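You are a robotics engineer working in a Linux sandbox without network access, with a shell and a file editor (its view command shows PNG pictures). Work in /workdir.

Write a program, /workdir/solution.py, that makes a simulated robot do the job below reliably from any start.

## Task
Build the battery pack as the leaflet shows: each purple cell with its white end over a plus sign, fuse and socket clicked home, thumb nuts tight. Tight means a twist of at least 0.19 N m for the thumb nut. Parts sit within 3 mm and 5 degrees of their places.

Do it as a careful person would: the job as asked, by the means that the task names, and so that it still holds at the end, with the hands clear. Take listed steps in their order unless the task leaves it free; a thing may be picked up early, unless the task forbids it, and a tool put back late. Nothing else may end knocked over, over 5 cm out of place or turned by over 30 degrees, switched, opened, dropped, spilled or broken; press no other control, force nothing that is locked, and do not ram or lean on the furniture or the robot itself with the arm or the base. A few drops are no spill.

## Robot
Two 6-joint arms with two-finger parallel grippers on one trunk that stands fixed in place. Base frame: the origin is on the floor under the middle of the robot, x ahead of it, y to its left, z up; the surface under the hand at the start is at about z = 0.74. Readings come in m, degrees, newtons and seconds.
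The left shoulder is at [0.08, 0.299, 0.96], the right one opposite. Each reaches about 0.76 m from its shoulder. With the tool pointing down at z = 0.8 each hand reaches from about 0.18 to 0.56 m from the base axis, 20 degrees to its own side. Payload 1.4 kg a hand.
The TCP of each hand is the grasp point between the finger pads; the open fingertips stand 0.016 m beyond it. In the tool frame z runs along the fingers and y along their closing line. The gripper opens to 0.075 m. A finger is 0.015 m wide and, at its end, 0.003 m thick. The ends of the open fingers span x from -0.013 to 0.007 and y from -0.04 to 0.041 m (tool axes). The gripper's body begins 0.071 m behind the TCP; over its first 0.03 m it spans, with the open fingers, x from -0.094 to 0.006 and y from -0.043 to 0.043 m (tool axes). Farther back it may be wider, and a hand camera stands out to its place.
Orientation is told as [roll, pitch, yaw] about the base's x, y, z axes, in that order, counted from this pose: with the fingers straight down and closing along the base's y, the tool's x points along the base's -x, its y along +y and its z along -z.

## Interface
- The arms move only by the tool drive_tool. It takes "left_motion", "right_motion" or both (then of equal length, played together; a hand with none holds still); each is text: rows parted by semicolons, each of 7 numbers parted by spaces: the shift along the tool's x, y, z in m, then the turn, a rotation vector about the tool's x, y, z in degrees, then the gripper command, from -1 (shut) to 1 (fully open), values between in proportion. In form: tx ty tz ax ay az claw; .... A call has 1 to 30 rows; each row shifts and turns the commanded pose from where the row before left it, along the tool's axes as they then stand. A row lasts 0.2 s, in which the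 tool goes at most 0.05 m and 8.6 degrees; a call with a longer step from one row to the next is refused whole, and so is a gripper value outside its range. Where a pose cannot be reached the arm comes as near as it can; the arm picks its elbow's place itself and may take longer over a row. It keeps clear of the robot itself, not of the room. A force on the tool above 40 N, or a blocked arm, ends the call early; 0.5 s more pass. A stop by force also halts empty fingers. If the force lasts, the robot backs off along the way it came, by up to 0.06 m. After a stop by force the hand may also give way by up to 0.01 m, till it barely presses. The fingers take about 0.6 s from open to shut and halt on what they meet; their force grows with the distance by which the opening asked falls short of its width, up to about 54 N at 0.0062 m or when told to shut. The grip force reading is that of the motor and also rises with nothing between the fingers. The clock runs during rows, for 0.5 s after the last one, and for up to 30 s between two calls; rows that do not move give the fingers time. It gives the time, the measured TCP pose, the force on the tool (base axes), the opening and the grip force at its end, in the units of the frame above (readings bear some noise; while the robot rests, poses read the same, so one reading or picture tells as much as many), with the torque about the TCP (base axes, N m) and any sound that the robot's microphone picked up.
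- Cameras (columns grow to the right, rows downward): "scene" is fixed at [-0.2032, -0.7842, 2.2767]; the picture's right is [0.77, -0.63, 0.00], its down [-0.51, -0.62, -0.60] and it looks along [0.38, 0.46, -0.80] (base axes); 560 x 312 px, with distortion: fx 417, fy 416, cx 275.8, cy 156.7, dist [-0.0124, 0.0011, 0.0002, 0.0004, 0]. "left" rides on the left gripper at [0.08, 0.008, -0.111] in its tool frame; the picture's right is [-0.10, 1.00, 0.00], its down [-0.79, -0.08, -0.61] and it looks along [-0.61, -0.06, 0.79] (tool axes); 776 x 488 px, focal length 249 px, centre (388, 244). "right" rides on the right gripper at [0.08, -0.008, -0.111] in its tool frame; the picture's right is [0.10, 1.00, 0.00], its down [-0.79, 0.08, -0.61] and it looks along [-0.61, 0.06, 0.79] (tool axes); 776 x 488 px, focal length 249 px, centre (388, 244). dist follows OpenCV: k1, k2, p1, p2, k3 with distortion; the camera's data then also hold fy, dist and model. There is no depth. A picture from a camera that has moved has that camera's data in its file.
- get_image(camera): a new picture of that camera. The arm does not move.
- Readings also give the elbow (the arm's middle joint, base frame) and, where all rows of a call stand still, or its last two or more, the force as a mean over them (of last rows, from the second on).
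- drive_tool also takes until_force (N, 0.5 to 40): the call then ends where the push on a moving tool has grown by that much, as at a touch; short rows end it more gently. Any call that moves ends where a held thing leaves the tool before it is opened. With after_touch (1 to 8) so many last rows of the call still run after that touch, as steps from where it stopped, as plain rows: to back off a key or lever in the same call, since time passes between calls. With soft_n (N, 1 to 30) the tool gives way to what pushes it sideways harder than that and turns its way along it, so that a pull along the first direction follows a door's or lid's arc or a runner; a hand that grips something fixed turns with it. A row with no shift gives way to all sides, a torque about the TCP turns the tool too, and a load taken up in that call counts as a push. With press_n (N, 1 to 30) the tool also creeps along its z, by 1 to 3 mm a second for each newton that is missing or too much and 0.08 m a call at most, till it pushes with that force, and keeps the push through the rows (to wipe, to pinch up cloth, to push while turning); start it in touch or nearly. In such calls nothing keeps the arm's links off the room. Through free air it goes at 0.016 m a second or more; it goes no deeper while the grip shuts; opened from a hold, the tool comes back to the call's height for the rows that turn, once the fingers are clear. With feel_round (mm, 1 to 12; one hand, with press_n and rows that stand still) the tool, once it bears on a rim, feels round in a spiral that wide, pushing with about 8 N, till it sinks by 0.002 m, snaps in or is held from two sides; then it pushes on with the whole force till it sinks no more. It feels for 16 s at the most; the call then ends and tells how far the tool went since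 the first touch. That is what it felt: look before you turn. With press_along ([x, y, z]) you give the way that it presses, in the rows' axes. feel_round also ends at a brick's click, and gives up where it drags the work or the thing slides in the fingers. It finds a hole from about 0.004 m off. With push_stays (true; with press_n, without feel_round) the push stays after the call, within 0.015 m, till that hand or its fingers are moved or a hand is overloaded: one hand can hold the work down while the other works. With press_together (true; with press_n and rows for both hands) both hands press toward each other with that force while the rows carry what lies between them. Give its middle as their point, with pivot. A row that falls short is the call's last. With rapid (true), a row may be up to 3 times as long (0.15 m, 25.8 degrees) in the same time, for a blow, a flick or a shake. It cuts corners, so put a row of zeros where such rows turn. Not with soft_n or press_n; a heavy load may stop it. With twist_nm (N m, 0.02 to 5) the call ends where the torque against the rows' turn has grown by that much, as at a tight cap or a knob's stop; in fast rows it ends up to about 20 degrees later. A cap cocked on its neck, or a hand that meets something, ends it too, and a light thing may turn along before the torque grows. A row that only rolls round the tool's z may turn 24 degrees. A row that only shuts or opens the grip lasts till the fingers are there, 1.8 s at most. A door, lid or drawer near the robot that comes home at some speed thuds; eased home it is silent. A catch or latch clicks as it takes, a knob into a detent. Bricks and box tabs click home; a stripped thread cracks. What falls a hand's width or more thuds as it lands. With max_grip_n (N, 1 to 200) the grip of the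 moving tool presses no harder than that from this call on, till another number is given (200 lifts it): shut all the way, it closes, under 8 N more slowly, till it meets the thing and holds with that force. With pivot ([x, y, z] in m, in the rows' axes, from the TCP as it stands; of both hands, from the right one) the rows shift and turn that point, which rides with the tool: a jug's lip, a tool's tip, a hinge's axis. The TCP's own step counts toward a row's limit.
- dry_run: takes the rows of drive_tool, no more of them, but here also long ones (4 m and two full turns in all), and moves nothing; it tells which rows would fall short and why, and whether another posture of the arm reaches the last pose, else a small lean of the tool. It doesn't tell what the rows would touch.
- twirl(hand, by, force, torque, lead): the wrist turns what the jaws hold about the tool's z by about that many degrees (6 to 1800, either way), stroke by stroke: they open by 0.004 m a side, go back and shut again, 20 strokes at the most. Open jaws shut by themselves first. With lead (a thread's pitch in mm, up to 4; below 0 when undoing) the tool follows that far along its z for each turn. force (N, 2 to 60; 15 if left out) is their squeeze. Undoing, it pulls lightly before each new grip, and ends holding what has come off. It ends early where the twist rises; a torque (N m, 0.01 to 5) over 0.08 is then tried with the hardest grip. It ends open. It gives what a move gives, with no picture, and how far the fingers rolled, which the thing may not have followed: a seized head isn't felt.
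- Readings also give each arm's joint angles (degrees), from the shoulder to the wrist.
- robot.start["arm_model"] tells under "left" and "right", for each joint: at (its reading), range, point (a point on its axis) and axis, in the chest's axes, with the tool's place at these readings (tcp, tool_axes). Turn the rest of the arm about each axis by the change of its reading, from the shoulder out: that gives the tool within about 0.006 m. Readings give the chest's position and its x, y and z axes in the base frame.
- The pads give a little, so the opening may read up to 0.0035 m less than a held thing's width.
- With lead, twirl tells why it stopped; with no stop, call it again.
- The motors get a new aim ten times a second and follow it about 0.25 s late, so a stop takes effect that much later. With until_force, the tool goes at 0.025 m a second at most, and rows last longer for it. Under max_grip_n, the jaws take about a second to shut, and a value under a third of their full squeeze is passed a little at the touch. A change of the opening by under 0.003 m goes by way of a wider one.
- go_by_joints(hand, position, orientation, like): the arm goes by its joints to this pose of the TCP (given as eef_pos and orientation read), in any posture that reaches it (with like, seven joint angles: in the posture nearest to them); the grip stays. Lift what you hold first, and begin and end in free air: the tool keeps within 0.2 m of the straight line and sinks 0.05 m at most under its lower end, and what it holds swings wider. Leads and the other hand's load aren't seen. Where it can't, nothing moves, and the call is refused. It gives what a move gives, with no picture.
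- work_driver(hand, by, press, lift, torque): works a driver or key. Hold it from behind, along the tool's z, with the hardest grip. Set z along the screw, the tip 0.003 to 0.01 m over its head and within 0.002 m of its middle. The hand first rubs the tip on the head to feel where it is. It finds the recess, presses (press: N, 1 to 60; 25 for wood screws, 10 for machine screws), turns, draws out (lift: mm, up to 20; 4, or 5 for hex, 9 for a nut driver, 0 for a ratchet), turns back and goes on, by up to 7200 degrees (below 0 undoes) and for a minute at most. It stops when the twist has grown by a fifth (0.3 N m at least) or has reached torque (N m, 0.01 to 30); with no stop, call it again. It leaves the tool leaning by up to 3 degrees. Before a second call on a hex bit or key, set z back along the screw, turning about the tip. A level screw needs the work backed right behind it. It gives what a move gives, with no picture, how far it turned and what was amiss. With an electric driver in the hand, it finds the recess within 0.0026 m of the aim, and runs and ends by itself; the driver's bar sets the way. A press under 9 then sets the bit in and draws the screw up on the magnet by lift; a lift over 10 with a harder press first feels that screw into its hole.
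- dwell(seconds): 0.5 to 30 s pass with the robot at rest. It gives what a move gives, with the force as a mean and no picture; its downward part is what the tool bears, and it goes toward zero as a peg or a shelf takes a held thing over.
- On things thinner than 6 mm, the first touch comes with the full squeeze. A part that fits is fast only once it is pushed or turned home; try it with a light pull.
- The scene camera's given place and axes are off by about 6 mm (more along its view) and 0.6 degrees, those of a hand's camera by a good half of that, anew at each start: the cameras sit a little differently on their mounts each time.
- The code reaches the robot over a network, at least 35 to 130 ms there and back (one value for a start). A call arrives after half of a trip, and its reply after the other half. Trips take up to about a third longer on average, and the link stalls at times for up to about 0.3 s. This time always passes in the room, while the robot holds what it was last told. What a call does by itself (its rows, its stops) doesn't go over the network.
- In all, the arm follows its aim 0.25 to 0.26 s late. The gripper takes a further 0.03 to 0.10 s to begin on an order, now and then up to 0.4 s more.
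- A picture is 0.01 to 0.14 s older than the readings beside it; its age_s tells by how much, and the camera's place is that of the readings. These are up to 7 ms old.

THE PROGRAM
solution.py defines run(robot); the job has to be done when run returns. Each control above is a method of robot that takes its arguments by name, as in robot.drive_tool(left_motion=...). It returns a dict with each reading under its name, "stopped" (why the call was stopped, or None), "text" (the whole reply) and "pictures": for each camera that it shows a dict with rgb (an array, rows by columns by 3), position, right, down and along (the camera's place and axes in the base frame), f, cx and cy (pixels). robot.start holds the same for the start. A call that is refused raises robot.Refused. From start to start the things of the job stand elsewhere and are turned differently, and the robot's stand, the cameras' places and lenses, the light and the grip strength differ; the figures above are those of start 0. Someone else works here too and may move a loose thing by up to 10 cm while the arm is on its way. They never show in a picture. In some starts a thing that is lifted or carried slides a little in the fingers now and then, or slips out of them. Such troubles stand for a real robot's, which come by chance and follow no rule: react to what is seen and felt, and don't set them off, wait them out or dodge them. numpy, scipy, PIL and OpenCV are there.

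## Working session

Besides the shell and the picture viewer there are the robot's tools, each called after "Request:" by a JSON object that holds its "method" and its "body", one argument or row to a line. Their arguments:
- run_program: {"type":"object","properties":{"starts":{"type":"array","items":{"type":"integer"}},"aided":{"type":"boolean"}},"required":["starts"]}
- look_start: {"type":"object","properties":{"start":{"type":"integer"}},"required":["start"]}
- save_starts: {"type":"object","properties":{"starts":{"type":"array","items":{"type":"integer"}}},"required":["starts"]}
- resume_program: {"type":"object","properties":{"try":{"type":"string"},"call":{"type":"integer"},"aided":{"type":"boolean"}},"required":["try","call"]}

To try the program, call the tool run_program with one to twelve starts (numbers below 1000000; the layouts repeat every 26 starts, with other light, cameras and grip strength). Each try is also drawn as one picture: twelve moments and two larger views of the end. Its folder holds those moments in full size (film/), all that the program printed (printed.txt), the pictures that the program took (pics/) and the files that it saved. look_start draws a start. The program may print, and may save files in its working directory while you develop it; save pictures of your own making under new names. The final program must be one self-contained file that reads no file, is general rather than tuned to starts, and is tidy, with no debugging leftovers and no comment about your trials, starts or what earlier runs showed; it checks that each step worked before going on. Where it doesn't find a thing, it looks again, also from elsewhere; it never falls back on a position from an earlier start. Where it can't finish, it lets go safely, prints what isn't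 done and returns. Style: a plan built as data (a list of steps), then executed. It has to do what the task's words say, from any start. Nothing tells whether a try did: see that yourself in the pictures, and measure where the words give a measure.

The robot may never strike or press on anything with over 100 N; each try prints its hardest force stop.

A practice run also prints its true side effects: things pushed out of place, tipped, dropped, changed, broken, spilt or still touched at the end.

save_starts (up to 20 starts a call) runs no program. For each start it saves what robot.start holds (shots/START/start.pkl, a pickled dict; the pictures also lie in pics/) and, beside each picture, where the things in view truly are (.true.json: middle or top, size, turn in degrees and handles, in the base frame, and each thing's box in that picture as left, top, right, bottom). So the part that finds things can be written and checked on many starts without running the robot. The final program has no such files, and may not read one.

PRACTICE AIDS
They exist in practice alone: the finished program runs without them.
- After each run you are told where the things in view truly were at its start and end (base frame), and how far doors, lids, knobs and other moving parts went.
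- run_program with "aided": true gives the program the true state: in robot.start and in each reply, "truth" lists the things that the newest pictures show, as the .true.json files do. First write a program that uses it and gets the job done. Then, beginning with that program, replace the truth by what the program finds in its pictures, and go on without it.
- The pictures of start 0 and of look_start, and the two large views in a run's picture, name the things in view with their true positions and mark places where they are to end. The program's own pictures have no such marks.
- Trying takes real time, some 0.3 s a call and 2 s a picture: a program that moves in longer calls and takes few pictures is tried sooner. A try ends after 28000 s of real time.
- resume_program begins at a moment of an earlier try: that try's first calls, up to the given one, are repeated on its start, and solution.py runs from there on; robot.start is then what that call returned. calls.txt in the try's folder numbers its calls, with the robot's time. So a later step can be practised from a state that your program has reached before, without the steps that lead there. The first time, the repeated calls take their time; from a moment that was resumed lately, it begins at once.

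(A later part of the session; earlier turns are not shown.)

```bash
cd /workdir/dev/src; cat l_job.py; cat g_scene.py h_find.py
```

```text
from k_handle import *  # dev

# ---------------------------------------------------------------- the job

TRIES = 12


def build_plan(housing, plus_sides):
    """The leaflet's steps, as the seats to fill in their order."""
    seat = functools.partial(Seat, housing)

    def plate_seat(kind, side, leans, pivot):
        """A plate goes in with one end first, is drawn to the end wall, and then to its side wall."""
        way = np.multiply(((-6, -8, 46, -4.5, 0), (-6, -8, 30.5, -4.5, 0), (-6, 7, 30.5, -4.5, 0), (-6, 5, 14, 0, 0),
                           (4.5, 3, 14, 0, 0), (3, 2, 5, 0, 0), (1, 1, 0, 0, 0)), (side, 1, 1, 1, 1)).tolist()
        return seat(kind.name, kind, (36.4 * side, 40.45, 23.6), 0, 27, 8, grid(0, (0, 2, 4)), leans, pivot, [way])

    def cell_seat(i):
        """A cell goes in with either end first, is drawn to the plate there, and then laid level."""
        way = ((-5, 0, 44, 0, 12), (-5, 0, 31, 0, 12), (4, 0, 31, 0, 12), (4, 0, 25, 0, 2), (2.5, 0, 17, 0, 0), (0.5, 0, 0, 0, 0))
        drops = np.vstack([grid(0, (2, 4, 6, 8, 10)), grid((-2, 2), (5, 8)), grid((-4, 4), 8.5)])
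        return seat("cell %d" % (i + 1), CELL, (0, CELL_YS[i], 16.8), 90 - 90 * plus_sides[i], 32, 23, drops,
                    ways=[np.multiply(way, (side, 1, 1, 1, side)).tolist() for side in (1, -1)])

    return [
        plate_seat(BLUE_PLATE, 1, (0, 3, 6, 9, 12), (-2.6, 0, -16)),
        plate_seat(RED_PLATE, -1, (0, 2.5, 5), (-2.6, 0, 6)),
        *map(cell_seat, (0, 7, 1, 6, 2, 5, 3, 4)),
        seat("bar", BAR, (0, 42.2, 33.4), 0, 15, 6.5, grid(0, (0, 2)), (0, 3, 6, 9), (0, 0, -6.9)),
        seat("fuse", FUSE, (-22.2, -74.4, 25), 0, 11, 6, grid(0, (0, 2, 4, 6)), (0, 3, 6), (0, 0, -10), push=25, snaps=True),
        seat("socket", SOCKET, (-30.8, -103.75, 23.5), 0, 22, 8, grid(0, (0, 3, 6)), (0, 3), push=25, snaps=True),
        seat("board", BOARD, (18, -94.45, 29.5), 0, 10, 4.5, grid(0, (0, 2)), push=4),
        seat("lid", LID, (0, 0, 49), 0, 17, 6.5, grid(0, (0, 2)), (0, 3, 6, 9), (-27, 0, -6.5)),
        *(seat("thumb nut %d" % (i + 1), NUT, (*stud, 59.3), 0, 8, 4, push=6, thread=6.1)
          for i, stud in enumerate(STUDS[[0, 3, 1, 2]]))]


class Assembler(Handler):
    """Carries out the steps of the plan, checks each, and mends what went wrong."""

    def __init__(self, robot):
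        super().__init__(robot)
        self.placed, self.current, self.heard = [], None, 0

    @property
    def clicks(self):
        """The clicks since a part was last taken."""
        return sum(arm.clicks for arm in self.arms) - self.heard

    def loose(self):
        return [thing for thing in self.scene.things if thing.kind.holds and thing not in self.placed]

    def in_the_way(self, thing, reach):
        """The loose things within reach of a thing, the nearest first."""
        gaps = [(thing.distance(apply(other.pose, other.kind.skin[:, :3])).min(), other)
                for other in self.loose() if other is not thing]
        return [other for gap, other in sorted(gaps, key=lambda pair: pair[0]) if gap < reach]

    def next_move(self, seat):
        """The next move toward filling a seat; it may be one that clears something away. None: look first."""
        things = sorted((thing for thing in self.loose() if thing.kind is seat.kind), key=lambda thing: (
            thing is not self.current, lies_level(thing), np.linalg.norm(thing.place - seat.place)))
        if not things or not things[0].sure:
            self.make_sure(things[0] if things else Thing(seat.kind, seat.pose))
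            return None
        things = things[:4 if things[0] is not self.current and lies_level(things[0]) else 1]
        blockers = [other for other in self.in_the_way(things[0], 2.5) if other.place[2] > things[0].place[2] + 4
                    and np.linalg.norm(tipped_by(other.kind, other.pose, other.kind.rests[0])) > 0.08]
        if not blockers:
            try:
                return plan_move(self.scene, self.arms, things, seat)
            except Crowded:
                blockers = self.in_the_way(things[0], 45)
        for blocker in blockers:
            with contextlib.suppress(Trouble):
                return plan_move(self.scene, self.arms, [blocker])
        things[0].sure = False
        raise Trouble("the %s can't be reached" % seat.kind.name)

    def fetch(self, seat):
        """Gets a part for the seat into a hand, in a grasp with which it can be put in; unless it lies there already."""
        for _ in range(12):
            thing = self.current
            if thing and thing.kind is seat.kind and thing.sure and thing.failures % 2 and seat.holds(thing.pose):
                return thing
            move = self.next_move(seat)
            if move and not move.thing.sure:
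                self.make_sure(move.thing)
            elif move:
                self.current, self.heard = move.thing, self.heard + self.clicks
                self.take(move)
                if move.spare is None:
                    return move.thing
                self.put_away(move.spare)
        raise Trouble("no grasp takes the %s to its place" % seat.kind.name)

    def is_seated(self, seat, thing):
        """Looks whether a part sits in its seat: from where the hand is and, in doubt, from several sides."""
        def seen_in_seat(views):
            thing.pose = seat.home(left)
            fit = locate(self.scene, thing, views, 1.2, 2, seat.kind in (CELL, SOCKET), 4, 4)
            [show("seat %.2f" % fit.score, view, seat.place, 25 + 0.45 * seat.kind.size.max(), [(e, o)]) for view, e, o in zip(views, fit.edges, fit.own)]  # dev
            log("  seat", fit.score, fit.share, "miss", *seat.miss(fit.pose), difference(fit.pose, seat.home(fit.pose)) * [1, 1, 1, 57, 57, 57])  # dev
            thing.pose, thing.score = fit.pose, fit.score
            return fit.score * seat.holds(fit.pose)

        left = thing.pose
        if seen_in_seat([self.sight_housing(self.working)]) > FAIR_SCORE + 0.05:
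            return True
        views = self.close_views(thing)
        score, seated = seen_in_seat(views), thing.pose
        if score > FAIR_SCORE + 0.05:
            return True
        thing.pose = left
        thing.sure = self.look_closely(thing, views) > FAIR_SCORE
        log("  seat", thing.score, "miss", *seat.miss(thing.pose), difference(thing.pose, seat.home(thing.pose)) * [1, 1, 1, 57, 57, 57])  # dev
        if score > max(thing.score - 0.08, 0.3):
            thing.pose, thing.score = seated, max(score, FAINT_SCORE + 0.01)
        return seat.holds(thing.pose) and thing.score > FAINT_SCORE

    def bed_in(self, seat, thing):
        """Checks a part that has been left in its seat; presses it if it stands proud or has not clicked home."""
        for force in (25, 38, None) if seat.snaps else (10, 20, None):
            seated = self.is_seated(seat, thing)
            if self.clicks and (seated or thing.score < FAIR_SCORE) if seat.snaps else seated:
                return
            sideways, height = seat.miss(thing.pose)
            if not force or thing.score < FAINT_SCORE or sideways > 7 or height > seat.entry / 2 + 2:
                raise Trouble("the %s does not sit in its place" % seat.name)
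            self.press(thing, force)

    def tighten(self, seat, nut):
        """Screws a nut down till it is tight, and checks that it has come down on the lid."""
        nut.pose, down = seat.pose, copy.copy(seat)
        down.pose = shift(z=-seat.thread) @ seat.pose
        for _ in range(3):
            torque = self.screw_down(nut, nut.place[2] - down.pose[2, 3])
            if self.is_seated(down, nut) and torque > TIGHT_NM:
                return
            if down.miss(nut.pose)[0] > 5.5 or nut.score < FAINT_SCORE:
                raise Trouble("the %s has come off its stud" % seat.name)
        raise Stuck("the %s does not get tight" % seat.name)

    def recover(self):
        """After a trouble: puts away what the hand still holds, or notes where it fell."""
        if self.current:
            self.current.failures += 1
        if self.load and self.load.arm.gap > 0.8:
            try:
                self.back_off(self.load.arm)
                self.put_away()
            except Trouble:
                self.touch_down()
        if self.load:
            thing = self.load.thing
            self.let_go(min(self.load.arm.gap + 9, FULL_GAP))
            thing.pose, thing.score, thing.sure = pose(thing.place * [1, 1, 0]) @ thing.kind.rests[0], 0.0, False

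    def fill(self, seat):
        """Does one step of the plan."""
        self.current = None
        for _ in range(TRIES):
            try:
                thing = self.fetch(seat)
                if self.load:
                    self.insert(seat)
                self.bed_in(seat, thing)
                if seat.thread:
                    self.tighten(seat, thing)
                if seat.kind not in (NUT, *PLATES):
                    thing.pose = seat.home(thing.pose)
                self.placed.append(thing)
                return
            except Trouble as trouble:
                print("%s: %s" % (seat.name, trouble))
                log("TROUBLE", trouble)  # dev
                self.recover()
        raise Stuck("the %s could not be put in" % seat.name)


def run(robot):
    assembler, plan = Assembler(robot), None
    try:
        plus_sides = assembler.survey()
        plan = build_plan(assembler.housing.pose, plus_sides)
        for seat in plan:
            assembler.fill(seat)
        print("The battery pack is built.")
    except (Trouble, Stuck, robot.Refused) as reason:
        undone = ", ".join(seat.name for seat in plan[len(assembler.placed):]) if plan else "all steps"
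        print("Stopped, as %s. Not done: %s." % (reason, undone))
    with contextlib.suppress(Trouble, robot.Refused):
        assembler.recover()
        assembler.park()
from f_calib import *  # dev

# ---------------------------------------------------------------- the scene and ways through it

# The hands keep ahead of the robot's stand, which has this front and top, and of its trunk and shoulders.
STAND_X, STAND_Z, TRUNK_X = 168.0, 133.0, 100.0
SHOULDER_X, SHOULDER_Y, SHOULDER_Z, SHOULDER_RADIUS = 60.0, 299.0, 262.0, 80.0
WHOLE_BENCH = (130, -750), (800, 520)
TALLEST_PART = 42.0


class Trouble(Exception):
    """A step went wrong."""


class Stuck(Exception):
    """Trying again won't help."""


class Thing:
    """A thing on the bench. Its score tells how well it has been seen there; `sure`, that it needs no closer look."""

    def __init__(self, kind, at):
        self.kind, self.pose, self.score, self.sure, self.failures = kind, at, 0.0, False, 0

    @property
    def place(self):
        return self.pose[:3, 3]

    def bounds(self):
        middle = apply(self.pose, self.kind.body.bounds.mean(0))
        half = np.abs(self.pose[:3, :3]) @ self.kind.size / 2
        return middle - half, middle + half

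    def distance(self, points):
        return self.kind.body.distance(apply(inv(self.pose), points))


class Scene:
    """What stands on the bench: things of known shape, and a map of the heights of all else."""

    def __init__(self):
        self.things, self.area, self.corner, self.heights, self.bare = [], None, None, None, None

    def chart(self, views, least_height):
        """Maps the bench's edges, the tall things that stand around, and how far it is bare round each spot."""
        def square(cells):
            return np.ones((cells, cells), np.uint8)

        overhead = Overhead(views, *WHOLE_BENCH, 5.0)
        heights = np.full((len(overhead.x), len(overhead.y)), 300, np.float32)
        for level, view in itertools.product((160, 120, 90, 60, 30, 0), views):
            bench = (overhead.layer(view, level) == BENCH).astype(np.uint8)
            heights[cv2.morphologyEx(bench, cv2.MORPH_OPEN, square(5)) > 0] = level
        heights[overhead.share((BLACK, PURPLE), 0) > 0.6] = 0
        bare = (overhead.share((BENCH,), 0) > 0.6).astype(np.uint8)
        wide = cv2.morphologyEx(bare, cv2.MORPH_OPEN, square(4))
        front, left = np.flatnonzero(wide.sum(1) > 15)[0], np.flatnonzero(wide.sum(0) > 8)[-1]
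        heights[:front + 8], heights[:, left - 6:] = 0, 0
        for thing in self.things:
            cells = np.column_stack(overhead.cells(apply(thing.pose, thing.kind.body.corners))[::-1])
            cv2.fillConvexPoly(heights, cv2.convexHull(cells.astype(np.int32)), 0)
        heights = cv2.morphologyEx(heights * (heights > 60), cv2.MORPH_OPEN, square(11))
        self.heights = np.maximum(cv2.morphologyEx(heights, cv2.MORPH_CLOSE, square(13)), least_height)
        self.bare = overhead.step * cv2.distanceTransform(np.pad(bare[1:-1, 1:-1], 1), cv2.DIST_L2, 3)
        self.area, self.corner = Overhead([], *WHOLE_BENCH, overhead.step), (overhead.x[front], overhead.y[left])

    def around(self, place, reach, skip=()):
        """The shapes and poses of the things near a place."""
        return [(thing.kind.shape, thing.pose) for thing in self.things
                if thing not in skip and thing.kind not in (MAT, TRAY)
                and np.linalg.norm(np.clip(place, *thing.bounds()) - place) < reach]

    def on_bench(self, place):
        return place[0] > self.corner[0] and place[1] < self.corner[1]

    def ground(self, place):
        """The height of the bench, or of the mat or tray on it."""
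        return max([0.0] + [thing.kind.body.solids[0].corners[:, 2].max() for thing in self.things
                            if thing.kind in (MAT, TRAY) and thing.distance([[*place[:2], thing.place[2] + 2]])[0] < 0])

    def clearance(self, frames, points, skip=(), enough=15.0, floor=0.0):
        """For each frame: the room that points riding on it have, beyond what they need."""
        frames = np.reshape(frames, (-1, 4, 4))
        world = (points[:, :3] @ frames[:, :3, :3].transpose(0, 2, 1) + frames[:, None, :3, 3]).astype(np.float32)
        ahead, high = world[..., 0], world[..., 2]
        room = np.minimum(high - floor, np.maximum(ahead - STAND_X, np.minimum(high - STAND_Z, ahead - TRUNK_X)))
        shoulder = np.hypot(ahead - SHOULDER_X, np.abs(world[..., 1]) - SHOULDER_Y) - SHOULDER_RADIUS
        room = np.minimum(room, np.maximum(shoulder, high - SHOULDER_Z))
        if self.area:
            room = np.minimum(room, high - self.heights[self.area.cells(world)])
        room = (room - points[:, 3]).min(1, initial=enough)
        frame, point = np.nonzero((high < 75 + enough) & (room > -3)[:, None])
        world = world[frame, point]
        for thing in self.things:
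            if thing not in skip:
                low, high = thing.bounds()
                near = np.flatnonzero(((world > low - enough - 8) & (world < high + enough + 8)).all(1))
                for batch in np.array_split(near, len(near) // 4000 + 1) if len(near) else ():
                    distance = thing.distance(world[batch])
                    np.minimum.at(room, frame[batch], distance - points[point[batch], 3])
        return room

    @staticmethod
    def raised(arm, joints, height, drawn_in=0.0):
        """Joints with the tool at least at that height, and drawn in by so much; by more where the arm is too short."""
        tool = arm.tool_at(joints)
        rise = max(height - tool[2, 3], 0)
        inward = unit((arm.model.foot - tool[:3, 3]) * [1, 1, 0])
        options = arm.joints_for(np.array([shift(*rise * (Z + k * inward) + drawn_in * inward) @ tool
                                           for k in (0, 0.15, 0.3, 0.6)]))
        return arm.model.clip(options[np.argmax(np.minimum(arm.model.slack(options), 1))])

    def way(self, arm, goal, points, skip=()):
        """Joint waypoints to the goal that keep the points clear of all things, also of unseen parts.

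        The way is as low and as straight as it can be. It may begin in a tight spot, but then gets no tighter."""
        start, best = arm.goal, (-np.inf,)
        straight = [(height, 0, 0) for height in (0, 55, 70, 85, 100, 120, 145, 180, 220)]
        bent = [(height, *bend) for bend in ((50, 50), (0, 70), (70, 0), (120, 120), (-50, -50), (0, -80), (-80, 0))
                for height in (90, 145, 220)]
        for height, leaving, arriving in straight + bent:
            corners = np.array([self.raised(arm, joints, height, drawn_in) for joints, drawn_in in (
                (start, 0), (start, leaving), (goal, arriving), (goal, 0))])
            path = np.vstack([np.linspace(a, b, int(np.abs(b - a).max() / 1.5) + 1) for a, b in zip(corners, corners[1:])])
            rooms = self.clearance(arm.tool_at(np.r_[path, corners[-1:]]), points, skip, floor=TALLEST_PART - 12)
            room = rooms.min()
            if room < 0 and height >= 90:
                room = max(room, min(rooms[np.argmax(rooms >= 0):].min(), room - rooms[0] + 1, 0))
            if room > best[0] + 2 * (best[0] >= 0):
                best = room, height, corners
            if room >= 12 or best[0] >= 5 and (height, leaving, arriving) == straight[-1]:
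                break
        room, height, corners = best
        if room < 0:
            raise Trouble("there is no free way for the %s arm" % arm.side)
        rising = [self.raised(arm, start, z) for z in np.arange(arm.tool_at(start)[2, 3], height, 25)[1:]]
        sinking = [self.raised(arm, goal, z) for z in np.arange(arm.tool_at(goal)[2, 3], height, 25)[1:]]
        return np.array([*rising, *corners, *sinking[::-1], goal])

    def viewpoints(self, arm, target, spots):
        """Free joint poses in which the target lies at one of the spots of the tool's frame."""
        bearing = heading(target - arm.model.foot)
        turns = np.array([tool_pose(target, bearing + yaw, forward)
                          for yaw in range(-100, 101, 20) for forward in (-15, 0, 15, 30, 42, 54)])
        tools = np.concatenate([turns @ shift(*-np.array(spot, float)) for spot in spots])
        joints = arm.joints_for(tools)
        good = np.flatnonzero(arm.model.slack(joints) > 5)
        good = good[self.clearance(tools[good], hand_points(FULL_GAP), floor=TALLEST_PART - 18) >= 14]
        return joints[good], tools[good] @ arm.mount
from g_scene import *  # dev

# ---------------------------------------------------------------- finding things


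def quality(fit):
    return np.sqrt(fit.share * fit.agreement) * min(1.0, fit.count / 40)


def best_views(views, place, count):
    """Views that show a place from near by, and from different sides."""
    views = [view for view in views if view.tints_at(place) != UNSEEN]
    ways = np.array([view.camera[:3, 3] - place for view in views]).reshape(-1, 3)
    cost = np.log(np.linalg.norm(ways, axis=1)) + 1.5 * np.maximum(0.75 - unit(ways)[:, 2], 0)
    chosen = []
    while len(chosen) < min(count, len(views)):
        chosen.append(cost.argmin())
        cost += 0.5 * np.exp(-np.sum((unit(ways) - unit(ways[chosen[-1]])) ** 2, 1) / 0.2)
        cost[chosen[-1]] = np.inf
    return [views[i] for i in chosen]


def tipped_by(kind, at, rest):
    """The turn, as a rotation vector, that would bring the thing to lie in that way."""
    ups = (at @ kind.twins)[:, :3, :3] @ rest[2, :3]
    up = ups[ups[:, 2].argmax()]
    return unit(np.cross(up, Z) + 1e-9 * X) * np.arccos(np.clip(up[2], -1, 1))


def lies_level(thing):
    return min(np.linalg.norm(tipped_by(thing.kind, thing.pose, rest)) for rest in thing.kind.rests) < 0.05


def squared_up(kind, at):
    """The pose with a round thing's free turn taken out, and made level if it nearly is."""
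    if kind.spin is not None:
        options = at @ turn(kind.spin, np.arange(0, 360, 0.5))
        at = options[(20 * options[:, 2, 2] + options[:, 0, 0] + 20 * options[:, 2, 0] * (kind is NUT)).argmax()]
    tip = min((tipped_by(kind, at, rest) for rest in kind.rests), key=np.linalg.norm)
    return nudged(at, np.r_[0, 0, 0, tip]) if np.linalg.norm(tip) * kind.size.max() < 2.2 else at


def locate(scene, thing, views, mm=8.0, degrees=8.0, doubt=True, rise=4.0, lean=None):
    """The best fit of a thing near its pose. In doubt, it may also be tipped, or turned so that it looks alike.

    The fit's score also asks that the thing rests on something, and favours its usual way of lying."""
    kind = thing.kind
    others = scene.around(thing.place, 40 + kind.size.max() / 2, [thing])
    lean = lean or (degrees if kind.holds else 0.3)
    prior = stiffness(np.array([mm, mm, rise if kind.holds else 1.5]), np.array([lean, lean, degrees]))

    def attempt(at):
        fit = Fit(views, kind.shape, at, prior, others, (4.5, 3, 1.5), 160 if len(views) > 2 else 300, 1.6 * mm)
        skin = apply(fit.pose, kind.skin[:, :3])
        gap = min([skin[:, 2].min()] + [other.distance(skin).min() for other in scene.things if other is not thing])
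        fit.score = quality(fit) / (1 + (max(gap - 3, -4 - gap, 0) / 8) ** 2)
        fit.score *= 1 if np.linalg.norm(tipped_by(kind, fit.pose, kind.rests[0])) < 1 else 0.9
        return fit

    best = attempt(thing.pose)
    if doubt and best.score > 0.15:
        fits = [best] + [attempt(best.pose @ other) for other in kind.likenesses[1:]]
        note("    alike", kind.name, np.round([fit.score for fit in fits], 2).tolist())  # dev
        best = max(fits, key=lambda fit: fit.score)
        if 0.3 < best.score < 0.6 and kind.size.max() < 100:
            tipped = [attempt(nudged(best.pose, np.r_[0, 0, 2, 0.3 * axis])) for axis in (X, -X, Y, -Y)]
            best = max([best] + tipped, key=lambda fit: fit.score)
    best.pose = squared_up(kind, best.pose)
    return best


def clash(thing, others):
    """Whether one of the others, of the same colour, is where the thing would be."""
    kind = thing.kind
    core = apply(thing.pose, np.outer((0, -0.3, 0.3), kind.size * (kind.size == kind.size.max())) + 2 * Z)
    return any(other.kind.tint == kind.tint and bool(other.kind.holds) == bool(kind.holds)
               and other.distance(core).min() < 0.5 for other in others)


def guesses(scene, overhead, kind, count, levels=(0,)):
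    """Things of a kind as the overhead maps suggest them, the likeliest first.

    Levels above zero are heights on the housing at which a thing may have come to lie."""
    small, rated = kind.size.max() < 100, []
    for (k, rest), level in itertools.product(enumerate(kind.rests), levels):
        pattern = [(weight, tints, height + level, points) for weight, tints, height, points in kind.pattern(rest)]
        for match, at in overhead.search(pattern, np.arange(0, 360, 8 if small else 3), count + (15 if small else 80), 16):
            under = [thing.kind for thing in scene.things
                     if thing.kind in (MAT, TRAY, CASE) and thing.distance(at[None, :3, 3] + 3 * Z)[0] < 6]
            if match > 0.3 and scene.on_bench(at[:3, 3]) and (not level or CASE in under):
                mistakable = kind.tint in (BLACK, DARK) and bool(under)
                rated.append((match - 0.25 * (k > 0) - 0.3 * mistakable,
                              shift(z=level or scene.ground(at[:3, 3])) @ at @ rest))
    return [Thing(kind, at) for _, at in sorted(rated, key=lambda entry: -entry[0])]


def plain_score(kind):
    """The score from which a thing is plainly there."""
    return 0.7 if kind.size.max() < 100 else 0.55


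def rate(scene, views, things, count):
    """Fits guessed things to the views, till `count` of them are plainly there. Gives those that it has fitted."""
    scored, plain = [], []
    for thing in things:
        best = best_views(views, thing.place, 5)
        if best and not clash(thing, scene.things + plain):
            fit = locate(scene, thing, best)
            thing.pose, thing.score = fit.pose, fit.score
            scored.append(thing)
            note("  ", thing.kind.name, fit.share, fit.agreement, fit.score, fit.count, fit.pose[:3, 3].round())  # dev
            if fit.score > plain_score(thing.kind) and not clash(thing, plain):
                plain.append(thing)
            if len(plain) == count or len(scored) == 2 * count + 5:
                break
    return scored


def find(scene, overhead, wanted):
    """Adds to the scene what it lacks and the overhead maps show; `wanted` tells how many there are of each kind."""
    def lacking(kind):
        return wanted[kind] - sum(thing.kind is kind for thing in scene.things)

    scored = [thing for kind in filter(lacking, wanted)
              for thing in rate(scene, overhead.views, guesses(scene, overhead, kind, wanted[kind]), lacking(kind))]
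    for thing in sorted(scored, key=lambda thing: -thing.score):
        if thing.score > 0.38 and lacking(thing.kind) and not clash(thing, scene.things):
            thing.sure = thing.score > 0.75 and thing.kind not in (FUSE, SOCKET, BOARD)
            scene.things.append(thing)
```

```bash
cd /workdir/dev/src; cat d_hand.py e_parts.py b_arm.py
```

```text
from b_arm import *  # dev
from c_vision import *  # dev

# ---------------------------------------------------------------- the hand

# Friction leaves each joint so many degrees behind its aim.
DEAD_BANDS = np.array([0.05, 0.3, 0.1, 0.5, 0.45, 0.5])
FULL_GAP = 75.0
TIP = 16.0
# Sections of a finger: tool z, front x, outer and inner face counted from half the gap.
FINGER_SECTIONS = ((TIP, -5.4, 2.74, 0.13), (2, -18, 5.24, 0.13), (-11, -29.8, 7.63, 0.96),
                   (-40, -56.4, 19.84, 2.88), (-54, -72, 28, 3.0))
FINGER_BACK = 5.65
FINGER_CORNERS = 16


def hand_shape(gap):
    solids = [box((-94, 3), (-42, 42), (-66, -85), "hand", 0),
              box((-80, -7), (-39, 39), (-85, -104), "hand", 0),
              rod(2, (-43, 0), 31, (-100, -210), "hand", 0)]
    for side in (1, -1):
        for k in range(4):
            corners = [(x, side * (gap / 2 + y), z) for z, front, outer, inner in FINGER_SECTIONS[k:k + 2]
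                       for x, y in ((front, inner), (FINGER_BACK, inner), (FINGER_BACK, outer), (front, inner + 1.5))]
            edges = [(0, 4), (2, 6)] * (k < 3) + [(0, 1), (1, 2), (2, 3), (3, 0)] * (k == 0)
            solids.append(hull(corners, "hand", edges, 1.5))
        solids.append(box((-80, 7), (0, side * (gap / 2 + 29)), (-54, -72), "hand", 0))
    return Shape(solids)


@functools.lru_cache(maxsize=64)
def hand_points(gap):
    """Points on the hand and its camera, the fingers' corners last; a fourth column has the room that each needs."""
    points = [grid(np.linspace(-95, 8, 6), np.linspace(-43, 43, 5), (-58, -100)),
              grid((-78, -35, 7), (-gap / 2 - 29, gap / 2 + 29), (-54, -72)),
              grid((70, 95), (-20, 0, 20), (-104, -132)), grid((20, 45), (-15, 15), -116),
              grid((-75, -43, -11), (-31, 0, 31), (-140, -190))]
    corners = []
    for side in (1, -1):
        rings = [[(x, side * (gap / 2 + y), z) for x, y in (
            (front, inner), (FINGER_BACK, inner), (FINGER_BACK, outer), (front / 2, 0.8 * outer), (front, inner + 1.5))]
            for z, front, outer, inner in FINGER_SECTIONS]
        corners += [np.array(ring)[[2, 4]] for ring in rings[:4]]
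        points += [rings[0], along(*rings[0][:2], 2.5)[0], along(rings[0][2], rings[0][4], 2.5)[0]]
        for step, lower, upper in zip((2.5, 4, 8, 12), rings, rings[1:]):
            points += [along(a, b, step)[0] for a, b in zip(lower, upper)]
    points = np.vstack(points + corners)
    return np.c_[points, 0.04 * np.hypot(points[:, 0], points[:, 2] - TIP)]


def reported_camera(picture):
    axes = Rotation.from_matrix(np.array([picture[k] for k in ("right", "down", "along")]).T).as_matrix()
    return pose(np.array(picture["position"]) * 1000 - BENCH_Z * Z, axes)


class Arm:
    """One arm. Its poses are true poses: the readings, corrected by the calibration.

    goal: where the joints are meant to be. aim: what the motors are told for that. drag: on which side of its
    dead band each joint is, from -1 to 1. lag: what else keeps them off their aim. error: the move that takes
    the scene to where this arm, as it stands, sees it."""

    def __init__(self, robot, side):
        self.robot, self.side = robot, side
        self.sign = 1 if side == "left" else -1
        self.model = Kinematics(robot.start, side)
        self.offsets, self.give, self.base = np.zeros(6), USUAL_GIVE, np.eye(4)
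        self.clicks = 0
        self.read(robot.start)
        self.told_mount = inv(self.model.forward(self.joints)) @ reported_camera(robot.start["pictures"][side])
        self.mount, self.balance, self.sharpness = self.told_mount, np.ones(3, np.float32), 1.0
        self.goal, self.aim, self.drag, self.lag = self.joints, self.joints, np.zeros(6), np.zeros(6)
        self.error = np.eye(4)
        self.opening, self.astray = FULL_GAP, False

    def read(self, reply):
        name = self.side + "_"
        axes = Rotation.from_euler("xyz", reply[name + "orientation"], degrees=True).as_matrix()
        told = pose(np.array(reply[name + "eef_pos"]) * 1000 - BENCH_Z * Z, axes) @ POINTING_DOWN
        self.joints = self.model.inverse(told)
        self.gap = reply[name + "finger_gap"] * 1000
        self.force = np.array(reply[name + "wrist_force"])
        self.moment = np.array(reply[name + "moment"])
        self.stopped = reply["stopped"] or ("out of reach" if "out of reach" in reply["text"] else None)
        self.clicks += "snap" in reply["text"] or "click" in reply["text"]
        extra = [l for l in reply["text"].split("\n") if not l.startswith(("left_", "right_", "chest", "clock", "left joints allow", "right joints allow"))]  # dev
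        if self.stopped or extra: log("    TEXT", self.stopped, "|", extra)  # dev

    def tool_at(self, joints):
        return self.base @ self.model.forward(joints + self.offsets + self.give * self.model.weight_torques(joints))

    def joints_for(self, tools):
        joints = self.model.inverse(inv(self.base) @ tools) - self.offsets
        return joints - self.give * self.model.weight_torques(joints)

    @property
    def tool(self):
        return self.tool_at(self.joints)

    @property
    def meant(self):
        return self.tool_at(self.goal)

    def send(self, aims, **options):
        """Plays one row for each joint aim. Tells whether they all ran."""
        tools = self.model.forward(np.vstack([self.aim, aims]))
        claw = np.clip(2 * self.opening / FULL_GAP - 1, -1, 1)
        rows = [" ".join(f"{v:.6f}" for v in (*step[:3, 3] / 1000, *np.degrees(rotvec(step)), claw))
                for step in inv(tools[:-1]) @ tools[1:]]
        for first in range(0, len(rows), 30):
            motion = {self.side + "_motion": "; ".join(rows[first:first + 30])}
            self.read(self.robot.drive_tool(**motion, **options))
            if self.stopped or "press_n" in options:
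                self.goal, self.aim, self.drag, self.astray = self.joints, self.joints, np.zeros(6), True
                return False
        self.aim = aims[-1]
        return True

    def play(self, goals, **options):
        """Takes the joints through one goal a row, aiming beyond each by their dead bands."""
        aims, side = [], self.drag
        for goal in goals:
            side = np.clip(side + (goal - self.goal) / 0.08, -1, 1)
            self.goal, self.drag = goal, self.drag + np.clip(side - self.drag, -0.7, 0.7)
            aims.append(goal + self.lag + DEAD_BANDS * self.drag)
        return self.send(aims, **options)

    def get_bearings(self):
        """Rows are steps from the last aim. After a stop, this sets that aim anew; the hand must be in free air."""
        tool = self.model.forward(self.joints)
        angles = Rotation.from_matrix((tool @ POINTING_DOWN)[:3, :3]).as_euler("xyz", degrees=True)
        aim = self.joints
        with contextlib.suppress(self.robot.Refused):
            self.read(self.robot.go_by_joints(hand=self.side, orientation=angles.tolist(),
                                              position=((tool[:3, 3] + BENCH_Z * Z) / 1000).tolist()))
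            self.goal, self.aim, self.drag, self.astray = aim, aim, np.zeros(6), False

    def follow(self, waypoints, pace=30.0, **options):
        """Goes through joint waypoints, at some `pace` mm a row at most, starting and ending smoothly."""
        corners = np.vstack([self.goal, waypoints])
        fine = np.vstack([np.linspace(a, b, 8, endpoint=False) for a, b in zip(corners, corners[1:])] + [corners[-1]])
        tools = self.model.forward(fine)
        steps = inv(tools[:-1]) @ tools[1:]
        turns = np.degrees(Rotation.from_matrix(steps[:, :3, :3]).magnitude())
        rows = np.maximum(np.linalg.norm(steps[:, :3, 3], axis=1) / pace, turns / min(7.5, pace / 3))
        rows = np.r_[0, np.cumsum(rows + 1e-9)]
        count = int(np.ceil(rows[-1])) + 4
        speeds = np.minimum(1, (np.minimum(np.arange(count), np.arange(count)[::-1]) + 0.5) / 3.5)
        marks = np.cumsum(speeds) / speeds.sum() * rows[-1]
        return self.play(np.array([np.interp(marks, rows, column) for column in fine.T]).T, **options)

    def glide(self, target, pace=8.0, **options):
        """Goes straight to a tool pose."""
        start = self.meant
        tools = [nudged(start, share * difference(target, start)) for share in np.linspace(0.1, 1, 10)]
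        return self.follow(self.model.clip(self.joints_for(np.array(tools))), pace, **options)

    def learn_lag(self, trust):
        """After a free move: notes how far the joints stay from their goal."""
        self.lag = self.lag + trust * (self.goal - self.joints)

    def bear_down(self, force, **options):
        self.send([self.aim] * 3, press_n=force, press_along=(-self.tool[2, :3]).tolist(), **options)

    def grip(self, opening, **options):
        self.opening = opening
        return self.send([self.aim], **options)

    def look(self):
        picture = self.robot.get_image(camera=self.side)["pictures"][self.side]
        view = View(picture, None)
        view.arm, view.gap = self, self.gap
        view.joints = self.model.inverse(reported_camera(picture) @ inv(self.told_mount))
        self.situate(view)
        return view

    def situate(self, view):
        view.camera = self.tool_at(view.joints) @ self.mount
        view.balance = self.balance
        view.riders = [(hand_shape(view.gap), inv(self.mount))]
from c_vision import *  # dev

# ---------------------------------------------------------------- the housing
# Its frame: the origin under the middle of its jig, x toward the blue wall, y toward the cell bay.

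JIG_LIFT = 2.0
FLOOR = 7.6
CELL_YS = 118.2 - 22.22 * np.arange(8)
PLUS_SIDES = (1, 1, -1, -1, 1, 1, -1, -1)
STUDS = grid((27.25, -27.25), (144.1, -144.1))


def housing_shape():
    solids = [box((-58.4, 58.4), (-176.2, 176.2), (0, 3), "base", 6),
              box((-40, 40), (-131, 130.9), (3, FLOOR), "floor", 0),
              box((-42.9, 42.9), (139.1, 157.2), (3, 41.4), "plastic", 3),
              box((-42.9, 42.9), (-157.2, -131), (3, 41.4), "plastic", 3),
              box((-42.9, 42.9), (130.9, 139.1), (3, 26.5), "plastic"),
              box((-40, 40), (-54.7, -50), (FLOOR, 26.5), "plastic"),
              box((-40, 40), (-58.3, -54.7), (FLOOR, 34.8), "plastic"),
              box((0, 4.9), (-124.8, -64.6), (FLOOR, 19.5), "plastic"),
              box((-36.4, -8), (-80, -74.7), (FLOOR, 20.3), "ink", 2),
              box((-36.4, -8), (-74.5, -69.2), (FLOOR, 20.3), "ink", 2),
              box((-40, -19.6), (-91.4, -89.2), (FLOOR, 23.8), "plastic", 2),
              box((-40, -19.6), (-118.3, -116.1), (FLOOR, 23.8), "plastic", 2),
              box((-21.8, -19.6), (-118.3, -89.2), (FLOOR, 23.8), "plastic", 2)]
    for s, paint in ((1, "blue"), (-1, "red")):
        solids += [box((s * 40.9, s * 42.9), (-131, 130.9), (3, 29.7), "plastic", 5),
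                   box((s * 39.8, s * 41), (-131, 130.9), (3, 28.2), "plastic", 0),
                   box((s * 40.9, s * 43), (-50, 130.9), (26.9, 29.8), paint, 5),
                   box((s * 39.7, s * 39.8), (-50, 130.9), (20.6, 28), paint, 5),
                   box((s * 10.8, s * 42.9), (130.9, 139.1), (26.5, 41.5), "plastic", 3),
                   box((s * 10.8, s * 40), (-54.7, -50), (26.5, 34.7), "plastic", 3),
                   box((-50, 50), (s * 158, s * 169.5), (3, 15.1), "ink")]
        solids += [box((s * 43.5, s * 55), (t * 133.7, t * 158), (3, 15.1), "ink") for t in (1, -1)]
    solids += [rod(2, stud, 2.95, (41.4, 59), "steel", 2) for stud in STUDS]
    for y in (-68.3, -120.6):
        solids += [rod(2, (31, y), 4.8, (FLOOR, 19.5), "plastic", 2), rod(2, (31, y), 1.8, (19.5, 27), "plastic", 0)]
    solids += [box((-32.4, 32.4), (y - 1.2, y + 1.2), (FLOOR, 17.4), "plastic", 5)
               for y in np.r_[CELL_YS + 11.11, CELL_YS[-1] - 11.11]]
    for y, s in zip(CELL_YS, PLUS_SIDES):
        solids += [box((s * 4.2, s * 31), (y - 7.9, y + 7.9), (FLOOR, FLOOR + 0.1), "ink", 3),
                   box((s * 8.4, s * 18.9), (y - 1.2, y + 1.2), (FLOOR, FLOOR + 0.15), "white", 2.5),
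                   box((s * 12.4, s * 14.8), (y - 5.3, y + 5.3), (FLOOR, FLOOR + 0.2), "white", 2.5)]
    return Shape(solids)


HOUSING = housing_shape()
HOUSING_PATTERN = (
    (2, (RED,), 30, grid(-42, np.arange(-46, 128, 8))),
    (-1, (RED,), 30, grid((-42, -54, -30), np.arange(-130, -55, 10))),
    (1, (GREY, PALE), 41, grid((-36, -12, 12, 36), (-150, -137, 143, 152))),
    (1, (BLACK, DARK), 14, np.vstack([grid(np.arange(-45, 46, 15), (-164, 164)), grid(-50, (-150, -140, 140, 150))])),
    (1, (BLACK, DARK), 8, np.array([(s * x, y) for y, s in zip(CELL_YS, PLUS_SIDES) for x in (22, 27)])),
    (-1, (BENCH,), 20, grid((-30, 0, 25), np.arange(-150, 151, 30))))


# ---------------------------------------------------------------- the parts
# Each has its origin in its middle, and its axes as they are when it sits in the housing.

UPRIGHT = np.eye(4)
HALF_TURNS = (UPRIGHT, turn(Z, 180))


class Kind:
    """A kind of thing.

    rests: the ways it can lie on the bench. twins: the turns that leave it the same.
    likenesses: the turns that leave it looking much the same. holds: where fingers can take it,
    as (closing axis, width, how far the fingertips pass the points, points)."""

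    def __init__(self, name, solids, rests=(UPRIGHT,), twins=(UPRIGHT,), likenesses=(UPRIGHT,),
                 holds=(), unseen=(), spin=None):
        self.name, self.shape, self.body = name, Shape(solids), Shape(solids + list(unseen))
        self.rests = [shift(z=-apply(rest, self.body.corners)[:, 2].min()) @ rest for rest in rests]
        self.twins, self.likenesses, self.holds, self.spin = np.array(twins), likenesses, holds, spin
        self.tint = PAINTS[solids[0].paint][1][0]
        self.size = np.ptp(self.body.corners, axis=0)

    def skin(self):
        """Points on the surface, with a fourth column for the room that they need."""
        points = np.vstack([self.body.corners, self.body.points[::2]])
        points = points[np.unique(np.round(points / 3), axis=0, return_index=True)[1]]
        return np.c_[points, np.zeros(len(points))]

    def pattern(self, rest):
        """What the overhead maps show of it, and around it, when it lies that way."""
        corners = apply(rest, self.shape.corners)
        low, high = corners.min(0), corners.max(0)
        step = 2.0 if self.size.max() < 100 else 4.0
        spots = grid(*[np.arange(a - 12.3, b + 12, step) for a, b in zip(low[:2], high[:2])])
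        eye = inv(rest) @ shift(z=2000)
        reach, solid, _ = self.shape.cast(eye[:3, 3], np.c_[spots, np.full(len(spots), -2000)] @ eye[:3, :3].T)
        on, paints = np.isfinite(reach), self.shape.paints[solid]

        def entry(weight, tints, chosen, height):
            points = np.random.default_rng(0).permutation(spots[chosen])[:30]
            return weight, tints, 6 * round(height / 6 + 0.3), points

        entries = []
        for paint in dict.fromkeys(self.shape.paints):
            chosen = on & (paints == paint)
            if not entries and chosen.sum() < 4:
                entries.append(entry(1, (self.tint,), on, high[2] / 2))
            elif chosen.sum() >= 4 and PAINTS[paint][1][0] != UNSEEN:
                height = np.median(2000 * (1 - reach[chosen]))
                entries.append(entry(0.4 if entries else 1, PAINTS[paint][1][:1], chosen, height))
        apart = cKDTree(spots[on]).query(spots)[0]
        around = (apart > 4) & (apart < 11)
        ground = tuple({BENCH, PALE, BLACK} - {self.tint})
        return entries + [entry(-0.5, (self.tint,), around, entries[0][2] - 2), entry(0.4, ground, around, 0)]


def plate(paint, tabs, strips):
    solids = [box((-2.6, 2.6), (-89.6, 89.6), (-16, 16), paint)]
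    solids += [box((-2.7, 2.7), (y - 4.2, y + 4.2), (0, 16.1), "steel", 3) for y in tabs]
    solids += [box((-2.75, 2.75), strip, (-13, 0.5), "steel") for strip in strips]
    return Kind(paint + " plate", solids, rests=(UPRIGHT, turn(Y, 90)), twins=HALF_TURNS,
                holds=[(X, 5.2, 5, grid(0, np.arange(-78, 79, 26), 11.5)),
                       (Z, 32, 1.5, grid((-0.5, 0.5), np.arange(-60, 61, 30), 0))])


BLUE_PLATE = plate("blue", (-44.4, 44.4), ((-86, -2.8), (2.8, 86)))
RED_PLATE = plate("red", (-66.7, 0, 66.7), ((-86.2, -47.3), (-41.7, 41.7), (47.3, 86.2)))
CELL = Kind(
    "cell",
    [rod(0, (0, 0), 9.12, (-32.6, 20), "purple"), rod(0, (0, 0), 9.12, (20, 32.6), "white"),
     rod(0, (0, 0), 6.6, (-32.6, -32.7), "slate")],
    rests=(UPRIGHT, turn(Y, -90), turn(Y, 90)), twins=turn(X, np.arange(-32, 33, 8)), likenesses=HALF_TURNS, spin=X,
    holds=[(Y, 18.4, 3.8, grid((0, -9, 9, -18, 18, -26, 26), 0, 0)), (X, 65.3, 4, grid(0, 0, 0))])
BAR = Kind(
    "bar", [box((-10, 10), (-96.3, 96.3), (-6.9, 6.9), "slate")],
    rests=(UPRIGHT, turn(Y, 90)), twins=(*HALF_TURNS, turn(X, 180), turn(Y, 180)),
    holds=[(X, 20, 5, grid(0, np.arange(-72, 73, 24), (-1.5, 1.5))),
           (Z, 14, 4, grid((-3, 3), np.arange(-48, 49, 24), 0))])
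FUSE = Kind(
    "fuse",
    [box((-12.9, 12.9), (-4.2, 4.2), (-3.7, 14.8), "orange", 2),
     *(box((s * 3, s * 10.3), (-0.65, 0.65), (-14.8, -3.7), "steel", 2) for s in (1, -1))],
    rests=(turn(X, 90), turn(X, 180), turn(Y, 90)), twins=HALF_TURNS,
    likenesses=[shift(z=5.6) @ flip @ shift(z=-5.6) for flip in turn(Y, np.array([0, 90, 180, 270]))],
    holds=[(X, 26.2, 3.5, grid(0, (0, -1.5, 1.5), (5, 8))), (Y, 8.4, 4, grid(0, 0, (7, 10))),
           (Z, 30, 2, grid((-6.5, 6.5), 0, 0))])
SOCKET = Kind(
    "socket",
    [box((-7.9, 7.9), (-11, 11), (-15.9, 15.9), "yellow", 2),
     hull([(*corner, z) for z in (15, 16) for corner in ((-6, 0), (4, 6), (4, -6))], "ink", ((3, 4), (4, 5), (5, 3)), 1),
     *(rod(0, (y, -6.2), 2.3, (-8, -8.1), "ink") for y in (-3.8, 3.8))],
    rests=(UPRIGHT, turn(Y, 90), turn(X, 90)), likenesses=(*HALF_TURNS, turn(X, 180), turn(Y, 180)),
    holds=[(Y, 22.2, 4, grid(0, 0, (0, 7, 11))), (X, 16, 4, grid(0, 0, (0, 7, 11))), (Z, 31.8, 4, grid(0, 0, 0))])
BOARD = Kind(
    "board",
    [box((-19, 19), (-32, 32), (-10, -8.4), "green", 3), box((-10.5, 9.5), (-12, 12), (-8.4, 9.8), "steel", 2),
     *(rod(2, (13, y), 2.7, (-8.4, -8.3), "hole", 1.5) for y in (-26, 26)),
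     *(box(x, y, (-8.4, -7), "ink", 2) for x, y in (
         ((-14, -4), (18, 28)), ((0, 4), (19, 25)), ((-14.7, -9), (-24, -18)), ((-5.7, 0), (-24, -18))))],
    likenesses=HALF_TURNS, holds=[(Y, 24, 4.5, grid(-0.5, 0, (1, 4))), (X, 20, 4.5, grid(-0.5, 0, (1, 4)))])
LID = Kind(
    "lid",
    [box((-7.1, 7.1), (-48.8, 48.8), (-2.2, 18.3), "ink", 3),
     *(rod(2, stud, 7.1, (-6.5, -3), "white", 1.5) for stud in STUDS),
     *(rod(2, stud, 3.6, (-3, -2.9), "hole", 1.5) for stud in STUDS)],
    unseen=[box((-43.5, 43.5), (-157, 157), (-6.5, -3.2), "hole", 12),
            *(box((s * 40.5, s * 43.5), (-129, 129), (-18.5, -6.5), "hole", 12) for s in (1, -1))],
    twins=HALF_TURNS, holds=[(X, 16.5, 5, grid(0, (0, -18, 18, -36, 36), 8))])
NUT = Kind(
    "nut",
    [rod(2, (0, 0), 12.4, (-2.2, 7.5), "brass", 2), rod(2, (0, 0), 6.5, (-7.5, -2.2), "brass", 2),
     rod(2, (0, 0), 3.1, (7.5, 7.6), "bore", 2), rod(2, (0, 0), 3.1, (-7.6, -7.5), "bore", 2)],
    rests=(UPRIGHT, turn(X, 180), turn(X, 90)), twins=turn(Z, np.arange(0, 360, 10)), spin=Z,
    holds=[(Y, 25.5, 5, grid(0, 0, (3, 5))), (Y, 24, 5, grid((-4.5, 4.5), 0, (3, 6)))])
MAT = Kind(
    "mat",
    [box((-71, 71), (-99, 99), (0, 6), "ink", 6), box((23, 54), (-16.5, -5.5), (6, 19.5), "slate", 3),
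     *(box((15, 60), (y - 3, y + 3), (6, 12.5), "slate", 3) for y in (42, 78))], likenesses=HALF_TURNS)
TRAY = Kind(
    "tray",
    [box((-81, 81), (-87.5, 87.5), (0, 4), "ink", 6),
     *(box((-78, 78), (y - 2.2, y + 2.2), (4, 7), "slate", 8) for y in (-72, -54, -30, -12, 12, 30, 54, 72))],
    likenesses=(UPRIGHT, turn(Z, 90)))
RACK = Kind("rack", [box((-22.5, 22.5), (-70, 70), (-21, -16), "base", 8),
                     *(box((s * 3.2, s * 6.5), (-65, 65), (-16, -7.5), "base", 8) for s in (1, -1))])
CASE = Kind("housing", HOUSING.solids)
from a_geom import *  # dev

# ---------------------------------------------------------------- kinematics
# Joints, in degrees: swing, shoulder, elbow, wrist pitch, wrist side, roll.

JOINT_LOW = np.array([-110.0, -70, 11, -68, -80, -114])
JOINT_HIGH = np.array([110.0, 110, 155, 98, 80, 114])
INWARD_SWING = 68.0
JOINT_AXES = (Z, Y, Y, Y, X, Z)
LINK_MASSES = ((1, 0.8, (0, 0, 132)), (2, 1.0, (0, 0, 126)), (3, 0.8, (0, 0, 37)), (5, 0.7, (4, 0, 67)))
OFFSET_SPREAD = np.array([1.0, 1.5, 1.5, 2, 2, 4])
USUAL_GIVE = np.array([0, 0.05, 0.1, 0.7, 0.7, 0])
GIVE_SPREAD = np.array([0.01, 0.06, 0.15, 0.4, 0.4, 0.3])
POINTING_DOWN = turn(Y, 180)


def tool_pose(place, yaw=0.0, forward=0.0, roll=0.0):
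    """A tool pose: fingers down, then rolled, tipped forward and turned about the vertical."""
    return shift(*place) @ turn(Z, yaw) @ turn(Y, -forward) @ turn(X, roll) @ POINTING_DOWN


class Kinematics:
    def __init__(self, start, side):
        model = start["arm_model"][side]
        points = np.array(model["point"]) * 1000
        foot, shoulder, _, elbow, wrist, cross, roll = points
        roll_axis = unit(np.array(model["axis"][6]))
        centre = roll + roll_axis * ((cross - roll) @ roll_axis)
        self.foot = np.r_[foot[:2], shoulder[2] - BENCH_Z] + np.array(start["chest position"]) * 1000
        self.lengths = np.linalg.norm([(shoulder - foot) * [1, 1, 0], elbow - shoulder,
                                       wrist - elbow, centre - wrist], axis=1)
        self.tool_offset = np.array(model["tool_axes"]) @ (np.array(model["tcp"]) * 1000 - centre)
        self.links = [shift(*self.foot), shift(x=self.lengths[0]),
                      *(shift(z=length) for length in self.lengths[1:]), np.eye(4)]
        self.low, self.high = JOINT_LOW.copy(), JOINT_HIGH.copy()
        (self.low if side == "left" else self.high)[0] = -np.sign(self.foot[1]) * INWARD_SWING

    def frames(self, joints):
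        frames, frame = [], np.eye(4)
        for i, (link, axis) in enumerate(zip(self.links, JOINT_AXES)):
            frame = frame @ link @ turn(axis, joints[..., i])
            frames.append(frame)
        return frames

    def forward(self, joints):
        return self.frames(joints)[-1] @ shift(*self.tool_offset)

    def weight_torques(self, joints):
        frames = self.frames(joints)
        torques = np.zeros(joints.shape)
        for link, mass, middle in LINK_MASSES:
            place = frames[link] @ np.r_[middle, 1.0]
            for i in range(1, link + 1):
                lever, axis = place - frames[i][..., 3], frames[i][..., :3, :3] @ JOINT_AXES[i]
                torques[..., i] += mass * 0.00981 * (lever[..., 0] * axis[..., 1] - lever[..., 1] * axis[..., 0])
        return torques

    def inverse(self, tools):
        """The joints for tool poses. Out of reach, the elbow comes out below zero."""
        offset, upper, fore, link = self.lengths
        axes = tools[..., :3, :3]
        centre = tools[..., :3, 3] - axes @ self.tool_offset - self.foot
        swing = np.arctan2(centre[..., 1], centre[..., 0])
        cos, sin = np.cos(swing)[..., None], np.sin(swing)[..., None]
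        radial = cos * axes[..., 0, :] + sin * axes[..., 1, :]
        lateral = cos * axes[..., 1, :] - sin * axes[..., 0, :]
        pitch = np.arctan2(radial[..., 2], axes[..., 2, 2]) % (2 * np.pi)
        side = -np.arcsin(np.clip(lateral[..., 2], -1, 1))
        roll = np.arctan2(lateral[..., 0], lateral[..., 1])
        out = np.hypot(centre[..., 0], centre[..., 1]) - offset - link * np.sin(pitch)
        up = centre[..., 2] - link * np.cos(pitch)
        stretch = (out ** 2 + up ** 2 - upper ** 2 - fore ** 2) / (2 * upper * fore)
        elbow = np.arccos(np.clip(stretch, -1, 1))
        shoulder = np.arctan2(out, up) - np.arctan2(fore * np.sin(elbow), upper + fore * np.cos(elbow))
        wrist = pitch - shoulder - elbow
        elbow = elbow - np.maximum(stretch - 1, 0)
        return np.degrees(np.stack([swing, shoulder, elbow, wrist, side, roll], -1))

    def slack(self, joints):
        """Degrees left to the nearest joint limit; below zero beyond it."""
        return np.minimum(joints - self.low, self.high - joints).min(-1)

    def clip(self, joints):
        return np.clip(joints, self.low, self.high)
```

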